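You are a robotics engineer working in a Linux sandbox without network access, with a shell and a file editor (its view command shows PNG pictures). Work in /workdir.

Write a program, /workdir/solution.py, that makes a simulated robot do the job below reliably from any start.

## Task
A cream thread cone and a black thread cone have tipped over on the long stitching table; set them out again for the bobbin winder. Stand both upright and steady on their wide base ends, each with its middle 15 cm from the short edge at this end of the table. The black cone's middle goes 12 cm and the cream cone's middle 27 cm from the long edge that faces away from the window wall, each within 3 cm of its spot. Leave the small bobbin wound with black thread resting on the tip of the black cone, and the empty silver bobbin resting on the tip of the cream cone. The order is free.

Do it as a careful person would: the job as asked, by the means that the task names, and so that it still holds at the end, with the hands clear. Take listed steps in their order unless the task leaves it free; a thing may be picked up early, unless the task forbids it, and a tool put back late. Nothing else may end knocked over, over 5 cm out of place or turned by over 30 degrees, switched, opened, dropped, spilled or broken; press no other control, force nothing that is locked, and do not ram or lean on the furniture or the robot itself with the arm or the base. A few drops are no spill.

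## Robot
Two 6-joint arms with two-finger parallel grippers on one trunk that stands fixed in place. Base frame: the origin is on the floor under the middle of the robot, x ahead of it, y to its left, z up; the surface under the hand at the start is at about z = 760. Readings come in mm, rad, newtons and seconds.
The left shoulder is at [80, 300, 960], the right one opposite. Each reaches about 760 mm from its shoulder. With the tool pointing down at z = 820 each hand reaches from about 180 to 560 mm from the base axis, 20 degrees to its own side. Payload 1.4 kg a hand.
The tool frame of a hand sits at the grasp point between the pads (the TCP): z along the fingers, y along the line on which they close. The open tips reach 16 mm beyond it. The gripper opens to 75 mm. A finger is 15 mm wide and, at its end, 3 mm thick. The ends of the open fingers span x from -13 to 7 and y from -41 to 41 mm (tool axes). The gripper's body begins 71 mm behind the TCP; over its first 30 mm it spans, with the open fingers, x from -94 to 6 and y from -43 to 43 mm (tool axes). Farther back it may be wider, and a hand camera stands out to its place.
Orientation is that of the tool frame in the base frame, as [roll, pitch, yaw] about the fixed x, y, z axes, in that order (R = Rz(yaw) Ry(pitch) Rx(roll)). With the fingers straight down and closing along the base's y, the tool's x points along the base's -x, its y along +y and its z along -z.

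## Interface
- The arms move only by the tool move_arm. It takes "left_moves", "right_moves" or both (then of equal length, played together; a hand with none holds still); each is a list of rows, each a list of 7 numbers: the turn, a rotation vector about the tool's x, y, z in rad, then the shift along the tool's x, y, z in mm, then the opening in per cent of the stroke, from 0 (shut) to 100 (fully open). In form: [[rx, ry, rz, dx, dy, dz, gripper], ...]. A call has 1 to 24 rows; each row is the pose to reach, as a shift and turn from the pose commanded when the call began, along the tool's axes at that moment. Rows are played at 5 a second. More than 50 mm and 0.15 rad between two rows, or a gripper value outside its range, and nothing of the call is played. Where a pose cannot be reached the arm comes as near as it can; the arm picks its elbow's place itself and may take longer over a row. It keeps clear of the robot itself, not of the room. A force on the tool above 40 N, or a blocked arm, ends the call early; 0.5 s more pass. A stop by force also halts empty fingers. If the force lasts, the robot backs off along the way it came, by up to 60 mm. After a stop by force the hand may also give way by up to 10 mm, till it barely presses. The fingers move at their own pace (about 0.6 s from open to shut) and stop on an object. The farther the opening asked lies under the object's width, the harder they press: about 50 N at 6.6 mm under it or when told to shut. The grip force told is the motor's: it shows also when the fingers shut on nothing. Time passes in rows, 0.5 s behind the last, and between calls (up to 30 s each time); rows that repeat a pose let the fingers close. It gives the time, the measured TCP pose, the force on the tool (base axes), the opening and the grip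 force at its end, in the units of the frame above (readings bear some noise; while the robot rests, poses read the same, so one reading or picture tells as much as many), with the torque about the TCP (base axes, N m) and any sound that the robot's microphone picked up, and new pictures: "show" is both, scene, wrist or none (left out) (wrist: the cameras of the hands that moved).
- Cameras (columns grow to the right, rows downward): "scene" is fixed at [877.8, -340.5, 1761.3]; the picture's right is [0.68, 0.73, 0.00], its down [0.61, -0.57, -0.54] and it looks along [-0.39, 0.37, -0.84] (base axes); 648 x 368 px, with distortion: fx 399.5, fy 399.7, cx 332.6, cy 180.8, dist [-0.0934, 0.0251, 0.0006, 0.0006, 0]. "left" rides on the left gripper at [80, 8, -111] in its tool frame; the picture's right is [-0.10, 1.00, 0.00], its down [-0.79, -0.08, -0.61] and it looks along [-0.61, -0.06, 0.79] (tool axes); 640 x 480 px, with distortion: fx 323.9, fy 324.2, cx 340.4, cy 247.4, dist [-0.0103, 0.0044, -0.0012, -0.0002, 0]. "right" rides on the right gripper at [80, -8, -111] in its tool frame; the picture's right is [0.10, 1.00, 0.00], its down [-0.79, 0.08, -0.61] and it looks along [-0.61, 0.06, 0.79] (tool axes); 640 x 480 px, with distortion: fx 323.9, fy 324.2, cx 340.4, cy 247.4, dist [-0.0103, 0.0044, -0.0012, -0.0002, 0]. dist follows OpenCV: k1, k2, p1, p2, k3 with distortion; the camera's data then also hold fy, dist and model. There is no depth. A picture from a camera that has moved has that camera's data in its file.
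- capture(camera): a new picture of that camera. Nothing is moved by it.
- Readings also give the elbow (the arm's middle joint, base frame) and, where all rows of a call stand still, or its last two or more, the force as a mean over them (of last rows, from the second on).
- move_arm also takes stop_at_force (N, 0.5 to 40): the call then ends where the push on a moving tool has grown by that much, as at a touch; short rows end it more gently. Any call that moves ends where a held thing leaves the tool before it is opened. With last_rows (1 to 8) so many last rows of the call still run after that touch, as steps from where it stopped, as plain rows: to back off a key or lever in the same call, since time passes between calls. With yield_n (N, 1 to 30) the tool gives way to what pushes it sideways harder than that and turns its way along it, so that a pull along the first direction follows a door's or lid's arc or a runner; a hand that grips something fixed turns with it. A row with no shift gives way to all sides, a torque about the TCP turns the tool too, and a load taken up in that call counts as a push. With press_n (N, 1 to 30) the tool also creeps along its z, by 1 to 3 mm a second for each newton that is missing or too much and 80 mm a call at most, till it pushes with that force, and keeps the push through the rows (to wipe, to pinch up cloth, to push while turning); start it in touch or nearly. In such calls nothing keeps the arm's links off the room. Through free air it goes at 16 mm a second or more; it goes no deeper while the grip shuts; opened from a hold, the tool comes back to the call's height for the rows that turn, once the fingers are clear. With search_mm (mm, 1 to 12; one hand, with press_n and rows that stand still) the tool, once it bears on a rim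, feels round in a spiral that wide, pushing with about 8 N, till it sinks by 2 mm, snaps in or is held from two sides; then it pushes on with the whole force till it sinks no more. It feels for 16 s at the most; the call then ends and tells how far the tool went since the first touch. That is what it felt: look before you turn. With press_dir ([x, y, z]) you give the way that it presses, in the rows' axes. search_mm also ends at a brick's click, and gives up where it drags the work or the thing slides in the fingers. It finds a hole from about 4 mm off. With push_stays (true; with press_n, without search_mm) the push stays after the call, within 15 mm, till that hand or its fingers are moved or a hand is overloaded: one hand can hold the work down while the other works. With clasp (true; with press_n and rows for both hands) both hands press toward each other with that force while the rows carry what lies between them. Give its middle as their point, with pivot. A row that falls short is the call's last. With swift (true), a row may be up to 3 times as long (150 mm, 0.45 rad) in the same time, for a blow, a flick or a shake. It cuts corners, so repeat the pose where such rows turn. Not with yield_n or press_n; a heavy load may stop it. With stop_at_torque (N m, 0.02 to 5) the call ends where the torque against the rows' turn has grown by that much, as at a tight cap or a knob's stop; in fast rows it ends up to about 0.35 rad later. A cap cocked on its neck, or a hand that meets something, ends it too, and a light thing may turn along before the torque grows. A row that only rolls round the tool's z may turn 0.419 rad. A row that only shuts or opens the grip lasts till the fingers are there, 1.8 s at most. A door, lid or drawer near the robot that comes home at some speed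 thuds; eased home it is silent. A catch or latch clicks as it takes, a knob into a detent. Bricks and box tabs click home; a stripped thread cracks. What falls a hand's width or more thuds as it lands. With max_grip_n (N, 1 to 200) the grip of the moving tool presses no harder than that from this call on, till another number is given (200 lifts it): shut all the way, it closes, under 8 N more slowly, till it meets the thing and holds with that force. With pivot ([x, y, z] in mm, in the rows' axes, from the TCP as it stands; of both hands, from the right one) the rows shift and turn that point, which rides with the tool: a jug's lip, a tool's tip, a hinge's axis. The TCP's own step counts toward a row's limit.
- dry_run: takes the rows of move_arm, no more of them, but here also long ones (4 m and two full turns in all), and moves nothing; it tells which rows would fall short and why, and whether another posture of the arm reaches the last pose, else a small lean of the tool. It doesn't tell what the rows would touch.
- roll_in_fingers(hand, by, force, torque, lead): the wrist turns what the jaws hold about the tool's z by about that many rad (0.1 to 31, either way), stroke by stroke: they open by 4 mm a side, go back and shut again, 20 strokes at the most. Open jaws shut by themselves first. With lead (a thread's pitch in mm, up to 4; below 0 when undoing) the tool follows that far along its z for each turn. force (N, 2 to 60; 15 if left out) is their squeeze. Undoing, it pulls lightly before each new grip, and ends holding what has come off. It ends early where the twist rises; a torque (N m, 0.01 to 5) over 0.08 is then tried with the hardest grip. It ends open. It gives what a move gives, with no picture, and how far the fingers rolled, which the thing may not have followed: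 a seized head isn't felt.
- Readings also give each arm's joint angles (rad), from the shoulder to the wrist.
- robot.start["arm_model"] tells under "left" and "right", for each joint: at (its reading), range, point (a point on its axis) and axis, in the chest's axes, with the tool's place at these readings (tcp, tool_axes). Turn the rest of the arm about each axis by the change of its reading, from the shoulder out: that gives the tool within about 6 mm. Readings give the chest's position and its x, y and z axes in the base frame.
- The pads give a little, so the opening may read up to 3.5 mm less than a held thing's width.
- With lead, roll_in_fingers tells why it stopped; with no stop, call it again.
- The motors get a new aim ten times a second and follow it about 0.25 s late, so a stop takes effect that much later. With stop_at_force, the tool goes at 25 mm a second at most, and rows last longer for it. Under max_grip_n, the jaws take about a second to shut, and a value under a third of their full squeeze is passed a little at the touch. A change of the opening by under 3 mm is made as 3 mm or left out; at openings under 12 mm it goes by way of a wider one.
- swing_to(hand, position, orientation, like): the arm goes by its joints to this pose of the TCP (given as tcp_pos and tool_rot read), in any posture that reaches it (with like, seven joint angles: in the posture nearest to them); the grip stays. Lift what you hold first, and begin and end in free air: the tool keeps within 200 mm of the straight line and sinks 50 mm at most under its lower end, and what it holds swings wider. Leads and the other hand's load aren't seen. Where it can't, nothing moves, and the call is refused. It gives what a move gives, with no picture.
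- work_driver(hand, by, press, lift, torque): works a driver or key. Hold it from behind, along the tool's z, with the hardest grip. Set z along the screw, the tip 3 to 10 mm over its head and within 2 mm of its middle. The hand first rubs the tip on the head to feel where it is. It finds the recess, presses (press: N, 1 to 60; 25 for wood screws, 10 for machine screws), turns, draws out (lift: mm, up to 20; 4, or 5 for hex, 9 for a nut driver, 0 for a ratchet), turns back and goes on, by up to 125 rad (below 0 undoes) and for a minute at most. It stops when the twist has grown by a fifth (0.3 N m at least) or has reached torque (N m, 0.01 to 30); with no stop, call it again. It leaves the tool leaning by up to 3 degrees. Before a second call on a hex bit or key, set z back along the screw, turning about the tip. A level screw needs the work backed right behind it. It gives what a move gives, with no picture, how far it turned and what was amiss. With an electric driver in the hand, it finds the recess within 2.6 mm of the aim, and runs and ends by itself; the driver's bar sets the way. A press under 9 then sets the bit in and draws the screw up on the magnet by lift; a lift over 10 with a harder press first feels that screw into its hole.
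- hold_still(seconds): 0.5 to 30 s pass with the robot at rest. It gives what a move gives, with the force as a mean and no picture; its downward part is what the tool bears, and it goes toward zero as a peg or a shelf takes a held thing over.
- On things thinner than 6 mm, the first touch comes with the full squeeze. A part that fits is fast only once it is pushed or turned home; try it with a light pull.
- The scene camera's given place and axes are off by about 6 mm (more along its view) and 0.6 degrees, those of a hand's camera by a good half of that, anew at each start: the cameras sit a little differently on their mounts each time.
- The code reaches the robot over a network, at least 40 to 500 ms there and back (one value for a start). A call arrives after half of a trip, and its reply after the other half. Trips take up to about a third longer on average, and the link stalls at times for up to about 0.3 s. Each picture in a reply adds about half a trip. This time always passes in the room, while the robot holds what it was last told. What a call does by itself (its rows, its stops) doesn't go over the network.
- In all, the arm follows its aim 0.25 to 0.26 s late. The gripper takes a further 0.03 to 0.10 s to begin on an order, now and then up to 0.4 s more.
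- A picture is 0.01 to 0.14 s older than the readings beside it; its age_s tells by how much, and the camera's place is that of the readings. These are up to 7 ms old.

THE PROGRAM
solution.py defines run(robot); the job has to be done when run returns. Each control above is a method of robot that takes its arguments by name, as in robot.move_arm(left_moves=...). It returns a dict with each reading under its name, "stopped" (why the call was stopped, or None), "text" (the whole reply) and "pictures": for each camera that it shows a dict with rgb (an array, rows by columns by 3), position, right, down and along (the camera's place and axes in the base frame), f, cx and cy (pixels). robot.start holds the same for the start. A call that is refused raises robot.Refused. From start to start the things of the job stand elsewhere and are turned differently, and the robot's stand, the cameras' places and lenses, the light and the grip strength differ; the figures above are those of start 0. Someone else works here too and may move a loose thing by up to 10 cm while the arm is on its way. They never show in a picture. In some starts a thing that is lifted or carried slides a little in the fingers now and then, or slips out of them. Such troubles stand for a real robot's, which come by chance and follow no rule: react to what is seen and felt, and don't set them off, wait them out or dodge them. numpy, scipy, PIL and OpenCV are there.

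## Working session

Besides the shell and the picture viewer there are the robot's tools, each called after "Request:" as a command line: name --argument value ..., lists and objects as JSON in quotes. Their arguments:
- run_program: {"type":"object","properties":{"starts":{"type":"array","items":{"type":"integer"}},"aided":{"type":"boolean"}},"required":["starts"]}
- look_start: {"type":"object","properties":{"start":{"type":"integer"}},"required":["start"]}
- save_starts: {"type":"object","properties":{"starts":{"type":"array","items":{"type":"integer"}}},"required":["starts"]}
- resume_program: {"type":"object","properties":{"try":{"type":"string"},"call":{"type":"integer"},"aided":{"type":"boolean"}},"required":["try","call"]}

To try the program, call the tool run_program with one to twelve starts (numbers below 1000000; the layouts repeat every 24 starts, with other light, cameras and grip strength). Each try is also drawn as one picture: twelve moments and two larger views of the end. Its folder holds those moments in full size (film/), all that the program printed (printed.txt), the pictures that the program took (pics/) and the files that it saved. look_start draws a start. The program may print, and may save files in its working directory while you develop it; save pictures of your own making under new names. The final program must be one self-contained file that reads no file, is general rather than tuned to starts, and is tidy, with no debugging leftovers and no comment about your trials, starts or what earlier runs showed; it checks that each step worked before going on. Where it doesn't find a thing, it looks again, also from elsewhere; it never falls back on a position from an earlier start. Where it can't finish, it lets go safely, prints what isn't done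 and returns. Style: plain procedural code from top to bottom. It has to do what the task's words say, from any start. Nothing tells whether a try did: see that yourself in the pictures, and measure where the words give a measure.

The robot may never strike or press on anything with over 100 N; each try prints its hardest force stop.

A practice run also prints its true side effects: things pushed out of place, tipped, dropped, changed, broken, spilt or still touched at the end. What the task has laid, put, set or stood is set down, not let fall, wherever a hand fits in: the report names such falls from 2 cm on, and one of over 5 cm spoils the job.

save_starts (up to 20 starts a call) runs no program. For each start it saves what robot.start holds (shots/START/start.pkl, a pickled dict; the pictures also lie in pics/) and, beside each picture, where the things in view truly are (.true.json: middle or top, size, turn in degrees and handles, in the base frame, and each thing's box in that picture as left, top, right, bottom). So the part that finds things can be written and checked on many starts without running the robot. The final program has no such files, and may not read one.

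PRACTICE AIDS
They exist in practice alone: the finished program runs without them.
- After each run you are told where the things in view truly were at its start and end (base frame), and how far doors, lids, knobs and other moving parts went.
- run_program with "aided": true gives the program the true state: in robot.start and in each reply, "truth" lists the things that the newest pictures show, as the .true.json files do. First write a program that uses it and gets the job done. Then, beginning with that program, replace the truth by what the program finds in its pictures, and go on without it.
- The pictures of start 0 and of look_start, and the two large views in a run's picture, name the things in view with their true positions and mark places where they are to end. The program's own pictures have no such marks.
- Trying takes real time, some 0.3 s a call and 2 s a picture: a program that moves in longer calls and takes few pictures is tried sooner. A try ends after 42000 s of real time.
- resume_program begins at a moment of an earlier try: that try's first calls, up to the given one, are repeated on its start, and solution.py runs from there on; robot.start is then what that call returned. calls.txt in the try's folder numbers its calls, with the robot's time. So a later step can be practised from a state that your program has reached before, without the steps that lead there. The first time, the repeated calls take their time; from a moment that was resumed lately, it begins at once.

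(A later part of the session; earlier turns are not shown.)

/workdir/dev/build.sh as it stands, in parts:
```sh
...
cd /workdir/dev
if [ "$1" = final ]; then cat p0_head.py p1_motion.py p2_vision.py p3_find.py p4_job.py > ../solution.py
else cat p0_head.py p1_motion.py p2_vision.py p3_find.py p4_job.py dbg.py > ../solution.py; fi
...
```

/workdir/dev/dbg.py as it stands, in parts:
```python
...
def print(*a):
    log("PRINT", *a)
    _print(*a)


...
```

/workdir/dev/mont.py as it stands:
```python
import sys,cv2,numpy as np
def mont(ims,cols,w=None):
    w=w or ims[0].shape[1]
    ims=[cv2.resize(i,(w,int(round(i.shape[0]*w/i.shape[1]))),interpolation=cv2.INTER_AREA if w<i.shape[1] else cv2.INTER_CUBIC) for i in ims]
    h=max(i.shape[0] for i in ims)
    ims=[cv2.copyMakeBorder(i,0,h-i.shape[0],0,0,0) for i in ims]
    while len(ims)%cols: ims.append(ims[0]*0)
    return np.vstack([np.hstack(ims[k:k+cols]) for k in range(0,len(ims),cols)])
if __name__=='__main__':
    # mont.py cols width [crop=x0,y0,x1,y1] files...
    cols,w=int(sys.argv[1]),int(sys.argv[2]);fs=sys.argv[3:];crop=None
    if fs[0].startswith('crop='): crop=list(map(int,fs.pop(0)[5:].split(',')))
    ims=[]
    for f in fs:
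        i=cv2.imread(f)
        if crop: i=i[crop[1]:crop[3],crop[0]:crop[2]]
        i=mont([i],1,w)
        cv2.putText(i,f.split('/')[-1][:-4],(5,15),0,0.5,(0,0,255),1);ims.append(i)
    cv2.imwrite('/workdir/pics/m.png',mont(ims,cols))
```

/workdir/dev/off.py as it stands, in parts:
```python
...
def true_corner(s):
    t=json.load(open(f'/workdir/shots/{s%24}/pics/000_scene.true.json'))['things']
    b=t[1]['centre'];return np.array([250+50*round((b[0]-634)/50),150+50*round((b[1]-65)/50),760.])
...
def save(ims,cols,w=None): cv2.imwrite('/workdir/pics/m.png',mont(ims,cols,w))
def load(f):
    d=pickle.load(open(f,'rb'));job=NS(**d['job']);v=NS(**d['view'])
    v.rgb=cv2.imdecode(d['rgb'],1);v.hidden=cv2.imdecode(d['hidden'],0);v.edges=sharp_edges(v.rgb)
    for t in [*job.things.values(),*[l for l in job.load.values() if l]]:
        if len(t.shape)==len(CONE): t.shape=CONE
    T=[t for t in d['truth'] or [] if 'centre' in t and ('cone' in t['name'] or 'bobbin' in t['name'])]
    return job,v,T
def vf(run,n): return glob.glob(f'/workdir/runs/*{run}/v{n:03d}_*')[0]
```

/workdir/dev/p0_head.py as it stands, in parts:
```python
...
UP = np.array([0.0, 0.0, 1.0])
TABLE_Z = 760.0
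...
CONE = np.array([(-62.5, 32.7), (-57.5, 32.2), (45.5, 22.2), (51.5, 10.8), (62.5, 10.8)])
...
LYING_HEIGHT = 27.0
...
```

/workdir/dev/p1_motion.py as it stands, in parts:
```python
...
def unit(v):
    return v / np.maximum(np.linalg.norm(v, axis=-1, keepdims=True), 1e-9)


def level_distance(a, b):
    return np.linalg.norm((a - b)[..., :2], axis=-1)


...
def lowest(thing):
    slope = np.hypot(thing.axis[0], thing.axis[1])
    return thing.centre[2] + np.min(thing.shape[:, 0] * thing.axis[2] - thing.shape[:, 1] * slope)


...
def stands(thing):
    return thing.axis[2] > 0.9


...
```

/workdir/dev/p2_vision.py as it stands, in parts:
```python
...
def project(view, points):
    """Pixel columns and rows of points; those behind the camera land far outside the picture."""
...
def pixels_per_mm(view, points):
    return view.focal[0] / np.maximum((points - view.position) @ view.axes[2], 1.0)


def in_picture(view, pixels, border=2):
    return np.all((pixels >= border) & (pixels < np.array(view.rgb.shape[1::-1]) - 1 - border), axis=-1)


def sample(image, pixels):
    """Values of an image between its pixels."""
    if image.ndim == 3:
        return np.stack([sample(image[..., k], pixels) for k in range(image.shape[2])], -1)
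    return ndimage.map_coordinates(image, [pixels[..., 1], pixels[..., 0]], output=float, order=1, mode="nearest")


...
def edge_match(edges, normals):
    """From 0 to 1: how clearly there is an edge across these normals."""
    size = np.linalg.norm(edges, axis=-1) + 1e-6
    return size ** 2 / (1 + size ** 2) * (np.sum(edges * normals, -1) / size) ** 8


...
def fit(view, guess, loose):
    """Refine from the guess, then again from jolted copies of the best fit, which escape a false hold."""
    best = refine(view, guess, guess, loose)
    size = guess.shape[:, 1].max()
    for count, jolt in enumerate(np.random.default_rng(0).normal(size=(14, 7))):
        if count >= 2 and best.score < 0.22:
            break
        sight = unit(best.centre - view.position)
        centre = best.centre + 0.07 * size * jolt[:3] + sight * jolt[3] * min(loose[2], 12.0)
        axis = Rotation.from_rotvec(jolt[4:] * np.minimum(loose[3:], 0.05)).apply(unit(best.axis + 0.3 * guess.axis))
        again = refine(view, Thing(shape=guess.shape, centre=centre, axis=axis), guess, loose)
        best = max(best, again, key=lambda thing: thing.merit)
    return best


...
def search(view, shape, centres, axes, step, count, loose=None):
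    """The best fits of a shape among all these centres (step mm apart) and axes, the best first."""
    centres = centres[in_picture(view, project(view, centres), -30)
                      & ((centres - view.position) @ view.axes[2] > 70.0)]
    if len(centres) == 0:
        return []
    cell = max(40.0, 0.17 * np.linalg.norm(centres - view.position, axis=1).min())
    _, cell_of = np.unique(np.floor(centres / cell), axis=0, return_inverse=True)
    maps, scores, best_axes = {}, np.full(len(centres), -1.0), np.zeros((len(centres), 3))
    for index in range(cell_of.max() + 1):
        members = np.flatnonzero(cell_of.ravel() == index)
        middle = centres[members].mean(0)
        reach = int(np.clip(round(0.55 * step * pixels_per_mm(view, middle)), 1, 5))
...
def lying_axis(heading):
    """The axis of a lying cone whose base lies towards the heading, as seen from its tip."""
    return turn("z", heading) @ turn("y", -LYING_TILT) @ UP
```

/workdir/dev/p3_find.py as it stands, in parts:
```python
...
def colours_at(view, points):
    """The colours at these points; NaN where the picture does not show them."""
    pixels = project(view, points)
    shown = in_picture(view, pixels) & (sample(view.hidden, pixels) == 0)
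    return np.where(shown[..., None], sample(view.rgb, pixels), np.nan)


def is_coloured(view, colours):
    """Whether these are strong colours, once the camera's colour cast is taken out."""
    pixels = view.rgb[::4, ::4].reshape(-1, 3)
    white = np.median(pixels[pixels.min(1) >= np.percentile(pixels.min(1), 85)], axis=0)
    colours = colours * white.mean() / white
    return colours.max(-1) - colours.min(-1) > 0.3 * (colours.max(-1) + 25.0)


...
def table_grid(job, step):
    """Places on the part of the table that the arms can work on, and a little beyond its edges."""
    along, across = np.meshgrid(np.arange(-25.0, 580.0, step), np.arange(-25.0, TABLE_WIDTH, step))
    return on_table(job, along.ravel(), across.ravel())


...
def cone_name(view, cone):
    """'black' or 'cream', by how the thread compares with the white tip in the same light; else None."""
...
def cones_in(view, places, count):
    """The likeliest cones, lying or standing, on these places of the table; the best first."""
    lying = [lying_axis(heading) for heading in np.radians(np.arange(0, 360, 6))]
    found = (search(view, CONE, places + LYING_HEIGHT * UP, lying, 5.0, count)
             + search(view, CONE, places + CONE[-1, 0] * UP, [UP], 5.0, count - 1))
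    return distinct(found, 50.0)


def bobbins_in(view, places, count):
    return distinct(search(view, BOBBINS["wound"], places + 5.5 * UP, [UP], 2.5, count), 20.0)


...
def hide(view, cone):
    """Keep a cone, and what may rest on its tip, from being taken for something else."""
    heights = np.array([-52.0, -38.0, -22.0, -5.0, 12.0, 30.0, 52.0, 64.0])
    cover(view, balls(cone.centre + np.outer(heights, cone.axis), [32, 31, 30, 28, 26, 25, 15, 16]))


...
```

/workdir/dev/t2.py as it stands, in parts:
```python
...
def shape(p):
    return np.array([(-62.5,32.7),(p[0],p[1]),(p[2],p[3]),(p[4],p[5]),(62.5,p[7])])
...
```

```bash
cd /workdir/dev; export OMP_NUM_THREADS=1 OPENBLAS_NUM_THREADS=1
python3 - <<'E'
s=open('p2_vision.py').read()
s=s.replace('''    size = np.linalg.norm(edges, axis=-1) + 1e-6
    return size ** 2 / (1 + size ** 2) * (np.sum(edges * normals, -1) / size) ** 8
''','''    power = edges[..., 0] ** 2 + edges[..., 1] ** 2 + 1e-6
    aligned = (edges[..., 0] * normals[..., 0] + edges[..., 1] * normals[..., 1]) ** 2 / power
    return power / (1 + power) * (aligned ** 2) ** 2
''')
s=s.replace('''    centres = centres[in_picture(view, project(view, centres), -30)
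                      & ((centres - view.position) @ view.axes[2] > 70.0)]
''','''    plain = (np.linalg.norm(view.edges, axis=-1) < 1.5) | (view.hidden > 0)
    to_edge = sample(cv2.distanceTransform(plain.astype(np.uint8), cv2.DIST_L2, 3), project(view, centres))
    centres = centres[in_picture(view, project(view, centres), -30)
                      & ((centres - view.position) @ view.axes[2] > 70.0)
                      & (to_edge < 1.2 * shape[:, 1].max() * pixels_per_mm(view, centres))]
''')
s=s.replace('''    for count, jolt in enumerate(np.random.default_rng(0).normal(size=(14, 7))):
        if count >= 2 and best.score < 0.22:
            break
''','''    for count, jolt in enumerate(np.random.default_rng(0).normal(size=(12, 7))):
        if count >= 2 and best.score < 0.18:
            break
''')
open('p2_vision.py','w').write(s)
s=open('p3_find.py').read()
s=s.replace('''    lying = [lying_axis(heading) for heading in np.radians(np.arange(0, 360, 6))]
    found = (search(view, CONE, places + LYING_HEIGHT * UP, lying, 5.0, count)
             + search(view, CONE, places + CONE[-1, 0] * UP, [UP], 5.0, count - 1))
''','''    lying = [lying_axis(heading) for heading in np.radians(np.arange(0, 360, 9))]
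    colours = colours_at(view, places + LYING_HEIGHT * UP)
    free = places[np.isfinite(colours[:, 0]) & ~is_coloured(view, colours)]
    found = (search(view, CONE, free + LYING_HEIGHT * UP, lying, 6.0, count)
             + search(view, CONE, places + CONE[-1, 0] * UP, [UP], 6.0, count - 1))
''')
open('p3_find.py','w').write(s)
s=open('off.py').read()
s=s.replace("def vf(","def hand_views(pat='01[123]_*'): return [f for f in sorted(glob.glob(f'/workdir/runs/{pat}/v*.pkl')) if '_scene_' not in f]\ndef vf(")
open('off.py','w').write(s)
E
cat > t24.py <<'E'
from off import *
import multiprocessing as mp
def one(f):
    job,v,T=load(f)
    if 'start64' in f: job.corner=job.corner+[93,0,0]
    def in_sight(places): return places[np.linalg.norm(places - v.position, axis=1) < 2.2 * (v.position[2] - TABLE_Z) + 100.0]
    t=time.time();C=cones_in(v,in_sight(table_grid(job,6.0)),4);t1=time.time()-t
    out=dict(f=f,T=T,C=[(c,cone_name(v,c)) for c in C],t1=t1)
    for c in C:
        if c.score>.42: hide(v,c)
    t=time.time();out['B']=bobbins_in(v,in_sight(table_grid(job,2.5)),5);out['t2']=time.time()-t
    out['vis']=[bool(np.isfinite(colours_at(v0,np.array([t['centre']]))[0,0])) for v0 in [load(f)[1]] for t in T]
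    out['cam']=v.position
    return out
if __name__=='__main__':
    with mp.Pool(2) as p: R=p.map(one,hand_views(),4)
    pickle.dump(R,open('/tmp/t24.pkl','wb'))
    print(np.mean([r['t1'] for r in R]),np.mean([r['t2'] for r in R]))
E
time python3 t24.py
```

```text
3.0203465697277023 0.40370124793914425
real	5m6.290s
user	9m59.932s
sys	0m6.271s
```

```bash
cd /workdir/dev; export OMP_NUM_THREADS=1 OPENBLAS_NUM_THREADS=1
cat > t25.py <<'E'
from off import *
R=pickle.load(open('/tmp/t24.pkl','rb'))
tc,fc,mc,tb,fb,mb=[],[],[],[],[],[]
for r in R:
    tag=r['f'].split('start')[1][:7]
    cones=[(np.array(t['centre']),vis) for t,vis in zip(r['T'],r['vis']) if 'cone' in t['name'] and t['tilt']>45]
    bobs=[(np.array(t['centre']),vis,t['name'][0]) for t,vis in zip(r['T'],r['vis']) if 'bobbin' in t['name']]
    for c,name in r['C']:
        d=[level_distance(c.centre,p) for p,_ in cones]
        ok=d and min(d)<38 and not stands(c) and c.axis[0]<-.7
        if ok: tc.append((c.score,c.mean,c.worst,c.shown,name,tag,'black' if cones[int(np.argmin(d))][0][1]>true_corner(int(tag[:2]))[1]-120 else 'cream',min(d)))
        elif name: fc.append((c.score,c.mean,c.worst,c.shown,name,tag,c.centre,c.axis))
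    for p,vis in cones:
        if vis and not any(level_distance(c.centre,p)<38 and c.axis[0]<-.7 for c,_ in r['C']): mc.append((tag,p,np.linalg.norm(p-r['cam'])))
    for b in r['B']:
        d=[level_distance(b.centre,p[0]) for p in bobs]
        (tb if d and min(d)<32 else fb).append((b.score,b.mean,b.worst,b.shown,tag,b.centre,bobs[int(np.argmin(d))][2] if d else '',round(np.linalg.norm(b.centre-r['cam']))))
    for p,vis,n in bobs:
        if vis and not any(level_distance(b.centre,p)<32 for b in r['B']): mb.append((tag,p,n,round(np.linalg.norm(p-r['cam']))))
def show(L,n,rev):
    for x in sorted(L,key=lambda x:x[0],reverse=rev)[:n]: print('   ',*[f'{y:.2f}' if isinstance(y,float) else y for y in x])
print('true cones',len(tc),np.percentile([x[0] for x in tc],[5,10,25,50,75])*100,'misnamed',[(x[5],x[4],round(x[0],2)) for x in tc if x[4]!=x[6]]);show(tc,8,False)
print('dist',np.percentile([x[7] for x in tc],[50,90,99]))
print('false cones',len(fc));show(fc,16,True)
print('missed',len(mc),mc[:20])
print('true bobbins',len(tb),np.percentile([x[0] for x in tb],[5,10,25,50,75])*100);show(tb,14,False)
print('false');show(fb,20,True)
print('missed',len(mb),mb)
E
python3 t25.py | sed 's/array//g; s/np.float64//g'
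```

```text
true cones 179 [50.1 52.7 59.6 64.5 68.5] misnamed [('48/v007', 'black', (0.49)), ('49/v007', 'black', (0.57)), ('50/v007', 'black', (0.62)), ('53/v007', 'black', (0.51)), ('56/v006', 'black', (0.56)), ('58/v007', 'black', (0.51)), ('59/v004', None, (0.53)), ('64/v007', 'black', (0.53)), ('65/v005', None, (0.47)), ('65/v007', 'black', (0.48)), ('67/v005', None, (0.51)), ('69/v007', 'black', (0.56)), ('71/v007', 'black', (0.73)), ('75/v006', 'black', (0.59))]
    0.44 0.48 0.41 1.00 black 62/v003 black 26.33
    0.45 0.46 0.44 0.54 black 57/v005 black 37.36
    0.47 0.47 0.46 1.00 black 65/v003 black 26.57
    0.47 0.48 0.46 0.48 None 65/v005 black 23.74
    0.48 0.49 0.46 1.00 black 71/v003 black 25.80
    0.48 0.49 0.47 1.00 black 65/v007 cream 18.25
    0.49 0.53 0.45 1.00 black 75/v003 black 14.47
    0.49 0.52 0.46 1.00 black 48/v007 cream 2.67
dist [12.7 29.8 36.9]
false cones 290
    0.67 0.70 0.64 0.69 black 50/v001 [689.9  90.2 805.2] [-1.   0.1 -0.2]
    0.61 0.61 0.61 1.00 cream 71/v001 [633.5  21.2 785.5] [-1.   0.  -0.2]
    0.61 0.62 0.59 1.00 cream 50/v001 [693.9 -31.5 794.8] [-1.   0.1 -0.2]
    0.58 0.59 0.58 1.00 cream 54/v001 [679.1 -82.5 781.7] [-1.   0.  -0.2]
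    0.56 0.57 0.55 1.00 cream 66/v001 [670.2 -33.5 777.7] [-1.   0.  -0.1]
    0.56 0.61 0.50 1.00 cream 52/v002 [671.3 -36.6 780.1] [-1.  -0.1 -0.1]
    0.56 0.57 0.55 1.00 cream 63/v001 [687.  -45.2 780.6] [-1.   0.1 -0.2]
    0.55 0.57 0.54 0.63 cream 64/v006 [645.5 -59.3 792.5] [-1.  -0.  -0.1]
    0.55 0.56 0.53 0.84 cream 64/v001 [684.4 -53.8 786.9] [-1.  -0.  -0.1]
    0.54 0.59 0.49 1.00 black 63/v002 [675.4 -45.4 776. ] [-1.   0.  -0.1]
    0.53 0.58 0.48 1.00 cream 64/v002 [668.3 -78.6 790.5] [-1.  -0.1 -0.1]
    0.51 0.53 0.48 1.00 cream 67/v001 [685.6 -61.  784.2] [-1.   0.  -0.2]
    0.50 0.55 0.44 1.00 cream 57/v003 [666.4  17.2 790.8] [-1.  -0.3 -0.1]
    0.48 0.55 0.42 1.00 cream 62/v001 [678.7  32.  780.4] [-1.  -0.  -0.1]
    0.48 0.56 0.40 0.77 cream 50/v002 [822.2  35.1 790.2] [ 0.4 -0.9 -0.1]
    0.47 0.53 0.42 1.00 cream 50/v007 [806.  -28.6 788. ] [ 0.3  0.9 -0.1]
missed 72 [('49/v001', ([634., 115., 787.]), (555.4700733738501)), ('49/v003', ([634., 115., 787.]), (403.06495545853994)), ('49/v004', ([633.,   0., 787.]), (287.54229254146253)), ('50/v001', ([633., -50., 787.]), (540.5063622262556)), ('50/v001', ([634.,  65., 787.]), (583.6589373901807)), ('50/v005', ([633., -50., 787.]), (387.67695353166243)), ('50/v005', ([634.,  65., 787.]), (432.02929781953054)), ('52/v001', ([633., -50., 787.]), (537.3034130510399)), ('52/v001', ([634.,  65., 787.]), (580.1498183456005)), ('52/v002', ([633., -50., 787.]), (414.40144338345937)), ('52/v004', ([633., -50., 787.]), (386.34032187501987)), ('52/v004', ([634.,  65., 787.]), (429.84242338641883)), ('52/v007', ([633., -50., 787.]), (299.22536657175306)), ('53/v001', ([629.,  69., 787.]), (577.8843515859837)), ('53/v002', ([629.,  69., 787.]), (468.79880905939814)), ('53/v004', ([629.,  69., 787.]), (357.97679227347356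)), ('53/v005', ([633., -50., 787.]), (508.4199933421825)), ('54/v001', ([ 633., -100.,  787.]), (515.0465172285031)), ('54/v001', ([634.,  15., 787.]), (559.8869639716136)), ('54/v002', ([634.,  15., 787.]), (452.00429683582576))]
true bobbins 133 [34.  43.2 62.  70.4 75.6]
    0.17 0.24 0.10 1.00 66/v005 [ 650.9 -296.2  765.6] e 487
    0.20 0.23 0.16 1.00 63/v006 [ 568.9 -273.2  763.8] e 567
    0.26 0.32 0.20 1.00 67/v004 [618.4 -69.6 755.2] b 299
    0.27 0.32 0.22 1.00 57/v007 [697.8 -59.8 759.1] e 368
    0.28 0.31 0.25 1.00 63/v005 [ 609.6 -290.   760. ] e 411
    0.30 0.41 0.19 1.00 67/v006 [613.7 -61.2 763.3] b 517
    0.34 0.36 0.31 1.00 54/v005 [ 600.  -133.3  753.3] e 321
    0.34 0.38 0.30 1.00 54/v006 [ 600.2 -147.2  752.7] e 320
    0.35 0.39 0.30 0.42 48/v002 [ 522.9 -367.3  771.5] e 362
    0.39 0.45 0.33 0.49 52/v002 [631.9  43.3 764.1] b 470
    0.40 0.50 0.30 1.00 49/v001 [580.5  77.4 760.2] b 515
    0.41 0.42 0.40 0.41 66/v006 [ 652.3 -316.   768.9] e 458
    0.42 0.48 0.35 1.00 62/v007 [606.4 -78.1 776.7] e 290
    0.43 0.52 0.35 1.00 52/v003 [627.5  35.8 770.3] b 414
false
    0.79 0.82 0.75 0.88 53/v003 [ 639.9 -275.1  762.4] e 348
    0.77 0.80 0.74 1.00 53/v002 [ 638.5 -284.   761.3] e 408
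    0.73 0.77 0.69 1.00 58/v002 [540.5 196.  776.9] b 497
    0.70 0.71 0.69 0.70 53/v001 [ 622.1 -292.8  760.8] e 522
    0.70 0.70 0.69 1.00 65/v001 [411.  121.4 770. ] b 487
    0.69 0.78 0.60 1.00 58/v005 [587.8 -79.1 773.8] e 395
    0.68 0.71 0.65 1.00 57/v002 [559.5   6.  775. ] b 403
    0.67 0.68 0.66 1.00 62/v002 [506.5 135.  781.9] b 445
    0.67 0.68 0.65 1.00 57/v002 [709.4 -59.3 796.4] e 454
    0.66 0.68 0.65 1.00 64/v001 [ 615.2 -124.4  778. ] e 597
    0.65 0.74 0.56 1.00 62/v006 [589.2 -60.8 764.9] e 416
    0.65 0.70 0.60 0.73 58/v001 [540.3 186.9 771.8] b 536
    0.65 0.66 0.64 1.00 57/v005 [708.7 -50.9 795.6] e 440
    0.64 0.66 0.63 1.00 52/v006 [658.7 -95.  780.8] e 539
    0.62 0.64 0.61 0.73 63/v001 [594.2  83.6 764. ] b 565
    0.61 0.69 0.54 1.00 64/v006 [ 586.  -118.8  777.3] e 506
    0.57 0.61 0.53 1.00 57/v001 [581.9  33.8 777.8] b 530
    0.55 0.59 0.52 1.00 52/v001 [659.7 -97.9 780.6] e 552
    0.55 0.60 0.49 0.77 54/v002 [786.8  -2.6 768.5] e 551
    0.52 0.54 0.49 1.00 57/v001 [772.  -26.4 782.3] e 660
missed 47 [('48/v007', ([ 517., -350.,  766.]), 'e', 537), ('49/v005', ([ 658., -236.,  766.]), 'e', 409), ('52/v001', ([ 629., -115.,  766.]), 'e', 532), ('52/v001', ([607.,  28., 765.]), 'b', 556), ('52/v004', ([607.,  28., 765.]), 'b', 407), ('52/v006', ([ 629., -115.,  766.]), 'e', 518), ('53/v002', ([ 672., -270.,  766.]), 'e', 425), ('53/v003', ([ 672., -270.,  766.]), 'e', 364), ('53/v007', ([ 672., -270.,  766.]), 'e', 513), ('55/v007', ([ 477., -228.,  766.]), 'e', 435), ('56/v006', ([ 406., -239.,  766.]), 'e', 478), ('57/v001', ([682., -76., 766.]), 'e', 579), ('57/v001', ([531., -12., 765.]), 'b', 483), ('57/v002', ([682., -76., 766.]), 'e', 449), ('57/v002', ([531., -12., 765.]), 'b', 389), ('57/v005', ([682., -76., 766.]), 'e',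 428), ('57/v006', ([682., -76., 766.]), 'e', 565), ('58/v001', ([514., 167., 765.]), 'b', 514), ('58/v002', ([514., 167., 765.]), 'b', 472), ('58/v004', ([514., 167., 765.]), 'b', 454), ('58/v005', ([623., -82., 766.]), 'e', 428), ('59/v007', ([ 478., -255.,  766.]), 'e', 301), ('61/v007', ([ 562., -249.,  766.]), 'e', 379), ('62/v001', ([495., 101., 765.]), 'b', 478), ('62/v002', ([495., 101., 765.]), 'b', 428), ('62/v006', ([618., -83., 766.]), 'e', 442), ('63/v001', ([552.,  66., 765.]), 'b', 527), ('63/v004', ([ 585., -298.,  766.]), 'e', 506), ('63/v007', ([ 585., -298.,  766.]), 'e', 428), ('64/v001', ([ 590., -161.,  766.]), 'e', 575), ('64/v001', ([612.,  50., 765.]), 'b', 664), ('64/v003', ([612.,  50., 765.]), 'b', 501), ('64/v006', ([ 590., -161.,  766.]), 'e', 515), ('64/v007', ([ 590., -161.,  766.]), 'e', 397), ('65/v001', ([387.,  94., 765.]), 'b', 461), ('66/v001', ([659.,  98., 765.]), 'b', 623), ('66/v002', ([659.,  98., 765.]), 'b', 513), ('66/v003', ([659.,  98., 765.]), 'b', 469), ('66/v004', ([659.,  98., 765.]), 'b', 487), ('66/v005', ([659.,  98., 765.]), 'b', 608), ('66/v007', ([ 644., -312.,  766.]), 'e', 445), ('67/v001', ([623., -39., 765.]), 'b', 570), ('67/v003', ([623., -39., 765.]), 'b', 404), ('67/v006', ([ 591., -360.,  766.]), 'e', 608), ('70/v006', ([ 423., -357.,  766.]), 'e', 311), ('75/v005', ([ 519., -267.,  766.]), 'e', 515), ('75/v006', ([ 519., -267.,  766.]), 'e', 473)]
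```

```bash
cd /workdir/dev; export OMP_NUM_THREADS=1 OPENBLAS_NUM_THREADS=1
sed -i 's/min(d)<38/min(d)<min(15+.1*np.linalg.norm(c.centre-r["cam"]),75)/; s/level_distance(c.centre,p)<38/level_distance(c.centre,p)<70/; s/min(d)<32/min(d)<12+.09*np.linalg.norm(b.centre-r["cam"])/; s/level_distance(b.centre,p)<32/level_distance(b.centre,p)<60/' t25.py; python3 t25.py | sed 's/array//g; s/np.float64//g' | cut -c1-1800
```

```text
true cones 199 [47.7 50.5 57.4 63.9 67.7] misnamed [('48/v007', 'black', (0.49)), ('49/v007', 'black', (0.57)), ('50/v007', 'black', (0.62)), ('53/v007', 'black', (0.51)), ('56/v006', 'black', (0.56)), ('58/v007', 'black', (0.51)), ('59/v004', None, (0.53)), ('63/v002', 'black', (0.54)), ('64/v007', 'black', (0.53)), ('65/v005', None, (0.47)), ('65/v007', 'black', (0.48)), ('67/v005', None, (0.51)), ('69/v007', 'black', (0.56)), ('71/v007', 'black', (0.73)), ('75/v006', 'black', (0.59))]
    0.40 0.46 0.34 1.00 cream 67/v007 cream 41.97
    0.44 0.48 0.41 1.00 black 62/v003 black 26.33
    0.45 0.47 0.43 0.56 cream 50/v005 cream 56.37
    0.45 0.46 0.44 0.54 black 57/v005 black 37.36
    0.46 0.54 0.39 1.00 cream 52/v001 cream 62.31
    0.46 0.48 0.45 0.77 black 62/v004 black 50.38
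    0.47 0.47 0.46 1.00 black 65/v003 black 26.57
    0.47 0.52 0.42 1.00 cream 69/v001 cream 48.53
dist [13.3 38.5 63.7]
false cones 270
    0.48 0.56 0.40 0.77 cream 50/v002 [822.2  35.1 790.2] [ 0.4 -0.9 -0.1]
    0.47 0.53 0.42 1.00 cream 50/v007 [806.  -28.6 788. ] [ 0.3  0.9 -0.1]
    0.47 0.54 0.40 0.72 cream 52/v002 [804.7  38.  783.3] [ 0.5 -0.9 -0.2]
    0.47 0.52 0.41 1.00 cream 62/v001 [854.4 168.7 775.5] [ 0.7  0.7 -0.1]
    0.47 0.52 0.41 0.88 cream 63/v003 [820.5  36.1 772.7] [ 0.5 -0.8 -0.2]
    0.46 0.48 0.45 1.00 cream 57/v007 [780.6   2.2 777.7] [ 0.2  1.  -0. ]
    0.46 0.52 0.40 1.00 cream 66/v001 [821.3  86.2 785.3] [ 0.7  0.7 -0.1]
    0.45 0.52 0.39 1.00 cream 54/v001 [849.6  53.7 783.2] [ 0.7  0.7 -0.2]
    0.45 0.52 0.38 0.72 cream 65/v002 [802.4  31.1 787.7] [ 0.3 -0.9 -0.1]
    0.45 0.50 0.40 1.00 cream 75/v006 [794.6 -29.4 784.7] [ 0.4  0.9 -0.1]
    0.45 0.49 0.40 1.00 cream 66/v007 [853.6  28.6 813.2] [0. 0. 1.]
    0.44 0.50 0.38 0.70 cream 71/v002 [752.9  85.  784.4] [ 0.4 -0.9 -0.1]
    0.43 0.49 0.38 0.98 cream 67/v004 [801.7  17.6 789.2] [ 0.5  0.8 -0.1]
    0.43 0.45 0.42 1.00 cream 63/v002 [772.6 -26.8 787.3] [ 0.9  0.3 -0.1]
    0.43 0.44 0.42 1.00 cream 63/v005 [728.6 -34.6 780.2] [-1.  -0.  -0.1]
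    0.43 0.44 0.41 0.75 black 71/v004 [766.5  29.2 788.2] [ 0.3 -1.  -0.1]
missed 54 [('49/v001', ([634., 115., 787.]), (555.4700733738501)), ('49/v003', ([634., 115., 787.]), (403.06495545853994)), ('49/v004', ([633.,   0., 787.]), (287.54229254146253)), ('50/v005', ([634.,  65., 787.]), (432.02929781953054)), ('52/v001', ([634.,  65., 787.]), (580.1498183456005)), ('52/v004', ([633., -50., 787.]), (386.34032187501987)), ('52/v004', ([634.,  65., 787.]), (429.84242338641883)), ('52/v007', ([633., -50., 787.]), (299.22536657175306)), ('53/v001', ([629.,  69., 787.]), (577.8843515859837)), ('53/v002', ([629.,  69., 787.]), (468.79880905939814)), ('53/v004', ([629.,  69., 787.]), (357.97679227347356)), ('53/v005', ([633., -50., 787.]), (508.4199933421825)), ('54/v001', ([634.,  15., 787.]), (559.8869639716136)), ('54/v002', ([634.,  15., 787.]), (452.00429683582576)), ('54/v005', ([634.,  15., 787.]), (427.2623426340805)), ('54/v007', ([ 633., -100.,  787.]), (283.1320186768003)), ('55/v001', ([634.,  65., 787.]), (569.4201252955563)), ('55/v002', ([634.,  65., 787.]), (462.0384562591762)), ('57/v001', ([621.,  -9., 786.]), (538.3440965278105)), ('57/v001', ([634.,  67., 786.]), (579.0336965199174))]
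true bobbins 166 [30.7 37.3 54.1 68.2 74.8]
    0.17 0.24 0.10 1.00 66/v005 [ 650.9 -296.2  765.6] e 487
    0.20 0.23 0.16 1.00 63/v006 [ 568.9 -273.2  763.8] e 567
    0.24 0.36 0.11 1.00 57/v004 [716.3 -62.9 765.7] e 400
    0.26 0.32 0.20 1.00 67/v004 [618.4 -69.6 755.2] b 299
    0.27 0.34 0.19 1.00 63/v004 [ 602.1 -335.2  761.4] e 544
    0.27 0.32 0.22 1.00 57/v007 [697.8 -59.8 759.1] e 368
    0.28 0.31 0.25 1.00 63/v005 [ 609.6 -290.   760. ] e 411
    0.30 0.41 0.19 1.00 67/v006 [613.7 -61.2 763.3] b 517
    0.31 0.32 0.29 1.00 62/v001 [631.8 -30.5 755.7] e 525
    0.31 0.37 0.25 0.88 57/v007 [724.7 -71.8 766.7] e 390
    0.33 0.37 0.29 1.00 67/v003 [645.6 -12.6 770.2] b 427
    0.33 0.43 0.23 1.00 75/v006 [ 521.4 -310.2  760.3] e 514
    0.34 0.36 0.31 1.00 54/v005 [ 600.  -133.3  753.3] e 321
    0.34 0.44 0.24 1.00 52/v001 [655.8  62.6 765.6] b 606
false
    0.57 0.61 0.53 1.00 57/v001 [581.9  33.8 777.8] b 530
    0.55 0.60 0.49 0.77 54/v002 [786.8  -2.6 768.5] e 551
    0.52 0.54 0.49 1.00 57/v001 [772.  -26.4 782.3] e 660
    0.51 0.53 0.48 1.00 53/v001 [763.1  42.6 764.9] e 681
    0.50 0.52 0.48 0.94 56/v001 [777.3 129.  764.8] b 712
    0.49 0.53 0.44 1.00 54/v007 [835.3 -88.2 765.5] e 467
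    0.48 0.51 0.45 1.00 48/v001 [738.2 -20.5 770.6] b 635
    0.48 0.53 0.42 1.00 55/v005 [853.4  10.2 760.1] b 562
    0.47 0.52 0.43 1.00 55/v002 [747.4  37.2 770.5] b 527
    0.47 0.51 0.42 1.00 68/v001 [772.3  75.1 768.4] b 711
    0.47 0.51 0.42 1.00 69/v002 [736.8  73.1 769.3] b 527
    0.47 0.51 0.43 0.68 62/v007 [766.5  68.9 766. ] e 393
    0.47 0.52 0.41 1.00 53/v006 [703.2 -26.8 766.9] e 590
    0.46 0.48 0.44 1.00 63/v002 [818.6  43.7 754.8] b 595
    0.46 0.51 0.41 1.00 53/v002 [721.1  -4.7 762.8] e 503
    0.46 0.51 0.40 1.00 54/v006 [845.1 -57.  765.9] e 505
    0.46 0.50 0.41 1.00 59/v001 [744.5 -10.9 764.4] e 664
    0.46 0.50 0.41 1.00 57/v003 [750.9 -44.8 765. ] e 450
    0.46 0.48 0.43 1.00 57/v002 [751.3 -43.  767.4] e 508
    0.46 0.47 0.45 1.00 57/v001 [804.4 -17.  770.2] e 695
missed 24 [('48/v007', ([ 517., -350.,  766.]), 'e', 537), ('49/v005', ([ 658., -236.,  766.]), 'e', 409), ('53/v007', ([ 672., -270.,  766.]), 'e', 513), ('55/v007', ([ 477., -228.,  766.]), 'e', 435), ('56/v006', ([ 406., -239.,  766.]), 'e', 478), ('57/v001', ([682., -76., 766.]), 'e', 579), ('57/v001', ([531., -12., 765.]), 'b', 483), ('57/v006', ([682., -76., 766.]), 'e', 565), ('58/v004', ([514., 167., 765.]), 'b', 454), ('59/v007', ([ 478., -255.,  766.]), 'e', 301), ('61/v007', ([ 562., -249.,  766.]), 'e', 379), ('63/v007', ([ 585., -298.,  766.]), 'e', 428), ('64/v001', ([612.,  50., 765.]), 'b', 664), ('64/v003', ([612.,  50., 765.]), 'b', 501), ('64/v007', ([ 590., -161.,  766.]), 'e', 397), ('66/v001', ([659.,  98., 765.]), 'b', 623), ('66/v003', ([659.,  98., 765.]), 'b', 469), ('66/v004', ([659.,  98., 765.]), 'b', 487), ('66/v005', ([659.,  98., 765.]), 'b', 608), ('66/v007', ([ 644., -312.,  766.]), 'e', 445), ('67/v001', ([623., -39., 765.]), 'b', 570), ('67/v006',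 ([ 591., -360.,  766.]), 'e', 608), ('70/v006', ([ 423., -357.,  766.]), 'e', 311), ('75/v005', ([ 519., -267.,  766.]), 'e', 515)]
```

```bash
cd /workdir/dev; export OMP_NUM_THREADS=1 OPENBLAS_NUM_THREADS=1
cat > t26.py <<'E'
from off import *
R=pickle.load(open('/tmp/t24.pkl','rb'))
def coloured_things(view):
    rgb=cv2.GaussianBlur(view.rgb,(0,0),1.5).astype(np.float32)
    mask=(is_coloured(view,rgb)&(view.hidden==0)&(rgb.max(2)>60)).astype(np.uint8)
    mask=cv2.morphologyEx(mask,cv2.MORPH_OPEN,np.ones((3,3),np.uint8))
    for c in cv2.findContours(cv2.morphologyEx(mask,cv2.MORPH_CLOSE,np.ones((9,9),np.uint8)),cv2.RETR_EXTERNAL,cv2.CHAIN_APPROX_SIMPLE)[0]:
        cv2.fillConvexPoly(mask,cv2.convexHull(c),1)
    return mask
def band(view, thing, lower, upper):
    towards = unit(np.cross(thing.axis, np.cross(view.position - thing.centre, thing.axis)))
    angles = np.linspace(-np.pi, np.pi, 36, endpoint=False)[:, None]
    outward = np.cos(angles) * towards + np.sin(angles) * np.cross(thing.axis, towards)
    normals = unit((upper[0] - lower[0]) * outward + (lower[1] - upper[1]) * thing.axis)
    points = np.array([thing.centre + height * thing.axis + radius * outward for height, radius in np.linspace(lower, upper, 8)[1:-1]])
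    px=project(view,points[np.sum(unit(view.position - points) * normals, -1) > 0.3])
    return px[in_picture(view,px)&(sample(view.hidden,px)==0)]
def rough(v,px): return float(np.mean(np.linalg.norm(sample(v.edges,px),axis=-1)>1.5)) if len(px) else np.nan
def col(v,px): return np.median(sample(v.rgb,px),axis=0) if len(px)>4 else np.full(3,np.nan)
out=[];ims=[]
for k,r in enumerate(R):
    job,v,T=load(r['f']);tag=r['f'].split('start')[1][:7];m=coloured_things(v)
    if k%14==1:
        im=v.rgb[...,::-1].copy();im[(m-cv2.erode(m,np.ones((3,3),np.uint8)))>0]=(255,0,0);ims.append(im)
    cones=[np.array(t['centre']) for t in r['T'] if 'cone' in t['name'] and t['tilt']>45]
    bobs=[np.array(t['centre']) for t in r['T'] if 'bobbin' in t['name']]
    for c,name in r['C']:
        if c.score<.3: continue
        d=[level_distance(c.centre,p) for p in cones];ok=d and min(d)<min(15+.1*np.linalg.norm(c.centre-r["cam"]),75) and not stands(c) and c.axis[0]<-.7
        tn=('black' if cones[int(np.argmin(d))][1]>true_corner(int(tag[:2]))[1]-120 else 'cream') if ok else None
        foot=c.centre*[1,1,0]+UP*(lowest(c))
        rims = np.vstack([CONE, (CONE[-1, 0], 0.0)])
        out.append(dict(kind='c',tag=tag,t=c,true=tn,name=name,hull=sample(m,project(v,foot[None]))[0],rough=rough(v,band(v,c,CONE[1],CONE[2])),cols=[col(v,band(v,c,*rims[j:j+2])) for j in (1,2,3,4)],white=np.percentile(v.rgb.mean(2),90),all=sample(v.rgb,band(v,c,CONE[1],CONE[2])).mean(-1)))
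    for b in r['B']:
        if b.score<.3: continue
        d=[level_distance(b.centre,p) for p in bobs];ok=bool(d and min(d)<12+.09*np.linalg.norm(b.centre-r["cam"]))
        ring=b.centre+np.array([[20*np.cos(a),20*np.sin(a),-5.5] for a in np.linspace(0,6.28,24)])
        px=project(v,ring);px=px[in_picture(v,px)&(sample(v.hidden,px)==0)]
        out.append(dict(kind='b',tag=tag,t=b,true=ok,hull=sample(m,project(v,b.centre[None]))[0],rough=rough(v,band(v,b,(5.5,9),(5.5,0))),ring=rough(v,px),dist=np.linalg.norm(b.centre-r['cam'])))
pickle.dump(out,open('/tmp/t26.pkl','wb'));save(ims,4,480)
E
python3 t26.py; cat > t27.py <<'E'
from off import *
O=pickle.load(open('/tmp/t26.pkl','rb'))
for kind in 'cb':
    t=[o for o in O if o['kind']==kind and o['true']];f=[o for o in O if o['kind']==kind and not o['true'] and o.get('name',1)]
    print(kind,'true',len(t),'hull',[(o['tag'],round(o['t'].score,2)) for o in t if o['hull']>.5],'rough',np.nanpercentile([o['rough'] for o in t],[50,75,90,95,100])*100)
    if kind=='b': print('ring',np.nanpercentile([o['ring'] for o in t],[50,75,90,95,100])*100)
    print(' false',len(f),'in hull',sum(o['hull']>.5 for o in f))
    for o in sorted([o for o in f if o['hull']<.5],key=lambda o:-o['t'].score)[:22]: print('   ',o['tag'],f"{o['t'].score:.2f} rough {o['rough']:.2f} ring {o.get('ring',0):.2f} dist {o.get('dist',0):.0f}",o['t'].centre,o['t'].axis)
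E
python3 t27.py | sed 's/np.float64//g'
```

```text
c true 199 hull [] rough [ 5.6 11.5 17.9 21.8 32.1]
 false 125 in hull 2
    50/v002 0.48 rough 0.87 ring 0.00 dist 0 [822.2  35.1 790.2] [ 0.4 -0.9 -0.1]
    50/v007 0.47 rough 0.59 ring 0.00 dist 0 [806.  -28.6 788. ] [ 0.3  0.9 -0.1]
    52/v002 0.47 rough 0.80 ring 0.00 dist 0 [804.7  38.  783.3] [ 0.5 -0.9 -0.2]
    62/v001 0.47 rough 0.70 ring 0.00 dist 0 [854.4 168.7 775.5] [ 0.7  0.7 -0.1]
    63/v003 0.47 rough 0.72 ring 0.00 dist 0 [820.5  36.1 772.7] [ 0.5 -0.8 -0.2]
    57/v007 0.46 rough 0.53 ring 0.00 dist 0 [780.6   2.2 777.7] [ 0.2  1.  -0. ]
    66/v001 0.46 rough nan ring 0.00 dist 0 [821.3  86.2 785.3] [ 0.7  0.7 -0.1]
    54/v001 0.45 rough nan ring 0.00 dist 0 [849.6  53.7 783.2] [ 0.7  0.7 -0.2]
    65/v002 0.45 rough 0.89 ring 0.00 dist 0 [802.4  31.1 787.7] [ 0.3 -0.9 -0.1]
    75/v006 0.45 rough 0.56 ring 0.00 dist 0 [794.6 -29.4 784.7] [ 0.4  0.9 -0.1]
    71/v002 0.44 rough 0.88 ring 0.00 dist 0 [752.9  85.  784.4] [ 0.4 -0.9 -0.1]
    67/v004 0.43 rough 0.70 ring 0.00 dist 0 [801.7  17.6 789.2] [ 0.5  0.8 -0.1]
    63/v002 0.43 rough 1.00 ring 0.00 dist 0 [772.6 -26.8 787.3] [ 0.9  0.3 -0.1]
    63/v005 0.43 rough 0.09 ring 0.00 dist 0 [728.6 -34.6 780.2] [-1.  -0.  -0.1]
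    71/v004 0.43 rough 0.38 ring 0.00 dist 0 [766.5  29.2 788.2] [ 0.3 -1.  -0.1]
    58/v001 0.43 rough nan ring 0.00 dist 0 [868.  111.7 785. ] [ 0.7  0.7 -0.1]
    52/v002 0.43 rough nan ring 0.00 dist 0 [783.5  -7.2 774.4] [ 0.9  0.4 -0.2]
    62/v007 0.43 rough 0.53 ring 0.00 dist 0 [836.9  19.8 776.1] [ 0.6 -0.7 -0.2]
    57/v001 0.43 rough 0.03 ring 0.00 dist 0 [733.2  56.2 788.6] [-1.  -0.3 -0.2]
    49/v002 0.42 rough 1.00 ring 0.00 dist 0 [738.2  19.2 782.9] [ 0.9  0.3 -0.1]
    56/v005 0.42 rough 0.68 ring 0.00 dist 0 [692.5  57.3 790.3] [ 1.   0.1 -0.1]
    57/v007 0.42 rough 0.45 ring 0.00 dist 0 [736.2 -21.6 794.3] [ 0.3  1.  -0. ]
b true 159 hull [('57/v007', (0.31))] rough [  0.    1.4   6.   20.7 100. ]
ring [16.7 25.  33.3 40.2 52.6]
 false 283 in hull 57
    57/v001 0.57 rough 0.00 ring 0.25 dist 530 [581.9  33.8 777.8] [-0. -0.  1.]
    54/v002 0.55 rough 0.81 ring 0.75 dist 551 [786.8  -2.6 768.5] [-0. -0.  1.]
    57/v001 0.52 rough 0.04 ring 0.50 dist 660 [772.  -26.4 782.3] [-0.1 -0.   1. ]
    53/v001 0.51 rough 0.62 ring 0.75 dist 681 [763.1  42.6 764.9] [ 0. -0.  1.]
    55/v002 0.47 rough 0.93 ring 0.89 dist 527 [747.4  37.2 770.5] [-0. -0.  1.]
    68/v001 0.47 rough 0.68 ring 0.83 dist 711 [772.3  75.1 768.4] [ 0. -0.  1.]
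    69/v002 0.47 rough 0.83 ring 0.84 dist 527 [736.8  73.1 769.3] [-0.  0.  1.]
    62/v007 0.47 rough 0.88 ring 0.46 dist 393 [766.5  68.9 766. ] [ 0. -0.  1.]
    53/v006 0.47 rough 0.89 ring 0.92 dist 590 [703.2 -26.8 766.9] [ 0. -0.  1.]
    63/v002 0.46 rough 0.80 ring 0.83 dist 595 [818.6  43.7 754.8] [ 0. -0.  1.]
    53/v002 0.46 rough 0.86 ring 1.00 dist 503 [721.1  -4.7 762.8] [0. 0. 1.]
    54/v006 0.46 rough 0.72 ring 0.75 dist 505 [845.1 -57.  765.9] [ 0. -0.  1.]
    59/v001 0.46 rough 0.62 ring 0.75 dist 664 [744.5 -10.9 764.4] [ 0. -0.  1.]
    57/v003 0.46 rough 0.04 ring 0.46 dist 450 [750.9 -44.8 765. ] [0. 0. 1.]
    57/v002 0.46 rough 0.07 ring 0.50 dist 508 [751.3 -43.  767.4] [ 0. -0.  1.]
    57/v001 0.46 rough 0.28 ring 0.46 dist 695 [804.4 -17.  770.2] [-0. -0.  1.]
    55/v003 0.45 rough 0.71 ring 0.71 dist 482 [753.   42.6 765.8] [-0.  0.  1.]
    56/v002 0.45 rough 0.42 ring 0.46 dist 474 [581.5 125.4 754.3] [-0.  0.  1.]
    56/v002 0.45 rough 0.83 ring 0.79 dist 517 [724.7  66.1 769.8] [-0.  0.  1.]
    60/v003 0.45 rough 0.56 ring 0.50 dist 463 [741.1  21.1 764. ] [-0. -0.  1.]
    50/v002 0.45 rough 0.41 ring 0.33 dist 502 [630.4 102.2 767. ] [-0.  0.  1.]
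    49/v005 0.45 rough 0.90 ring 0.75 dist 528 [811.8  42.  765.1] [ 0. -0.  1.]
```

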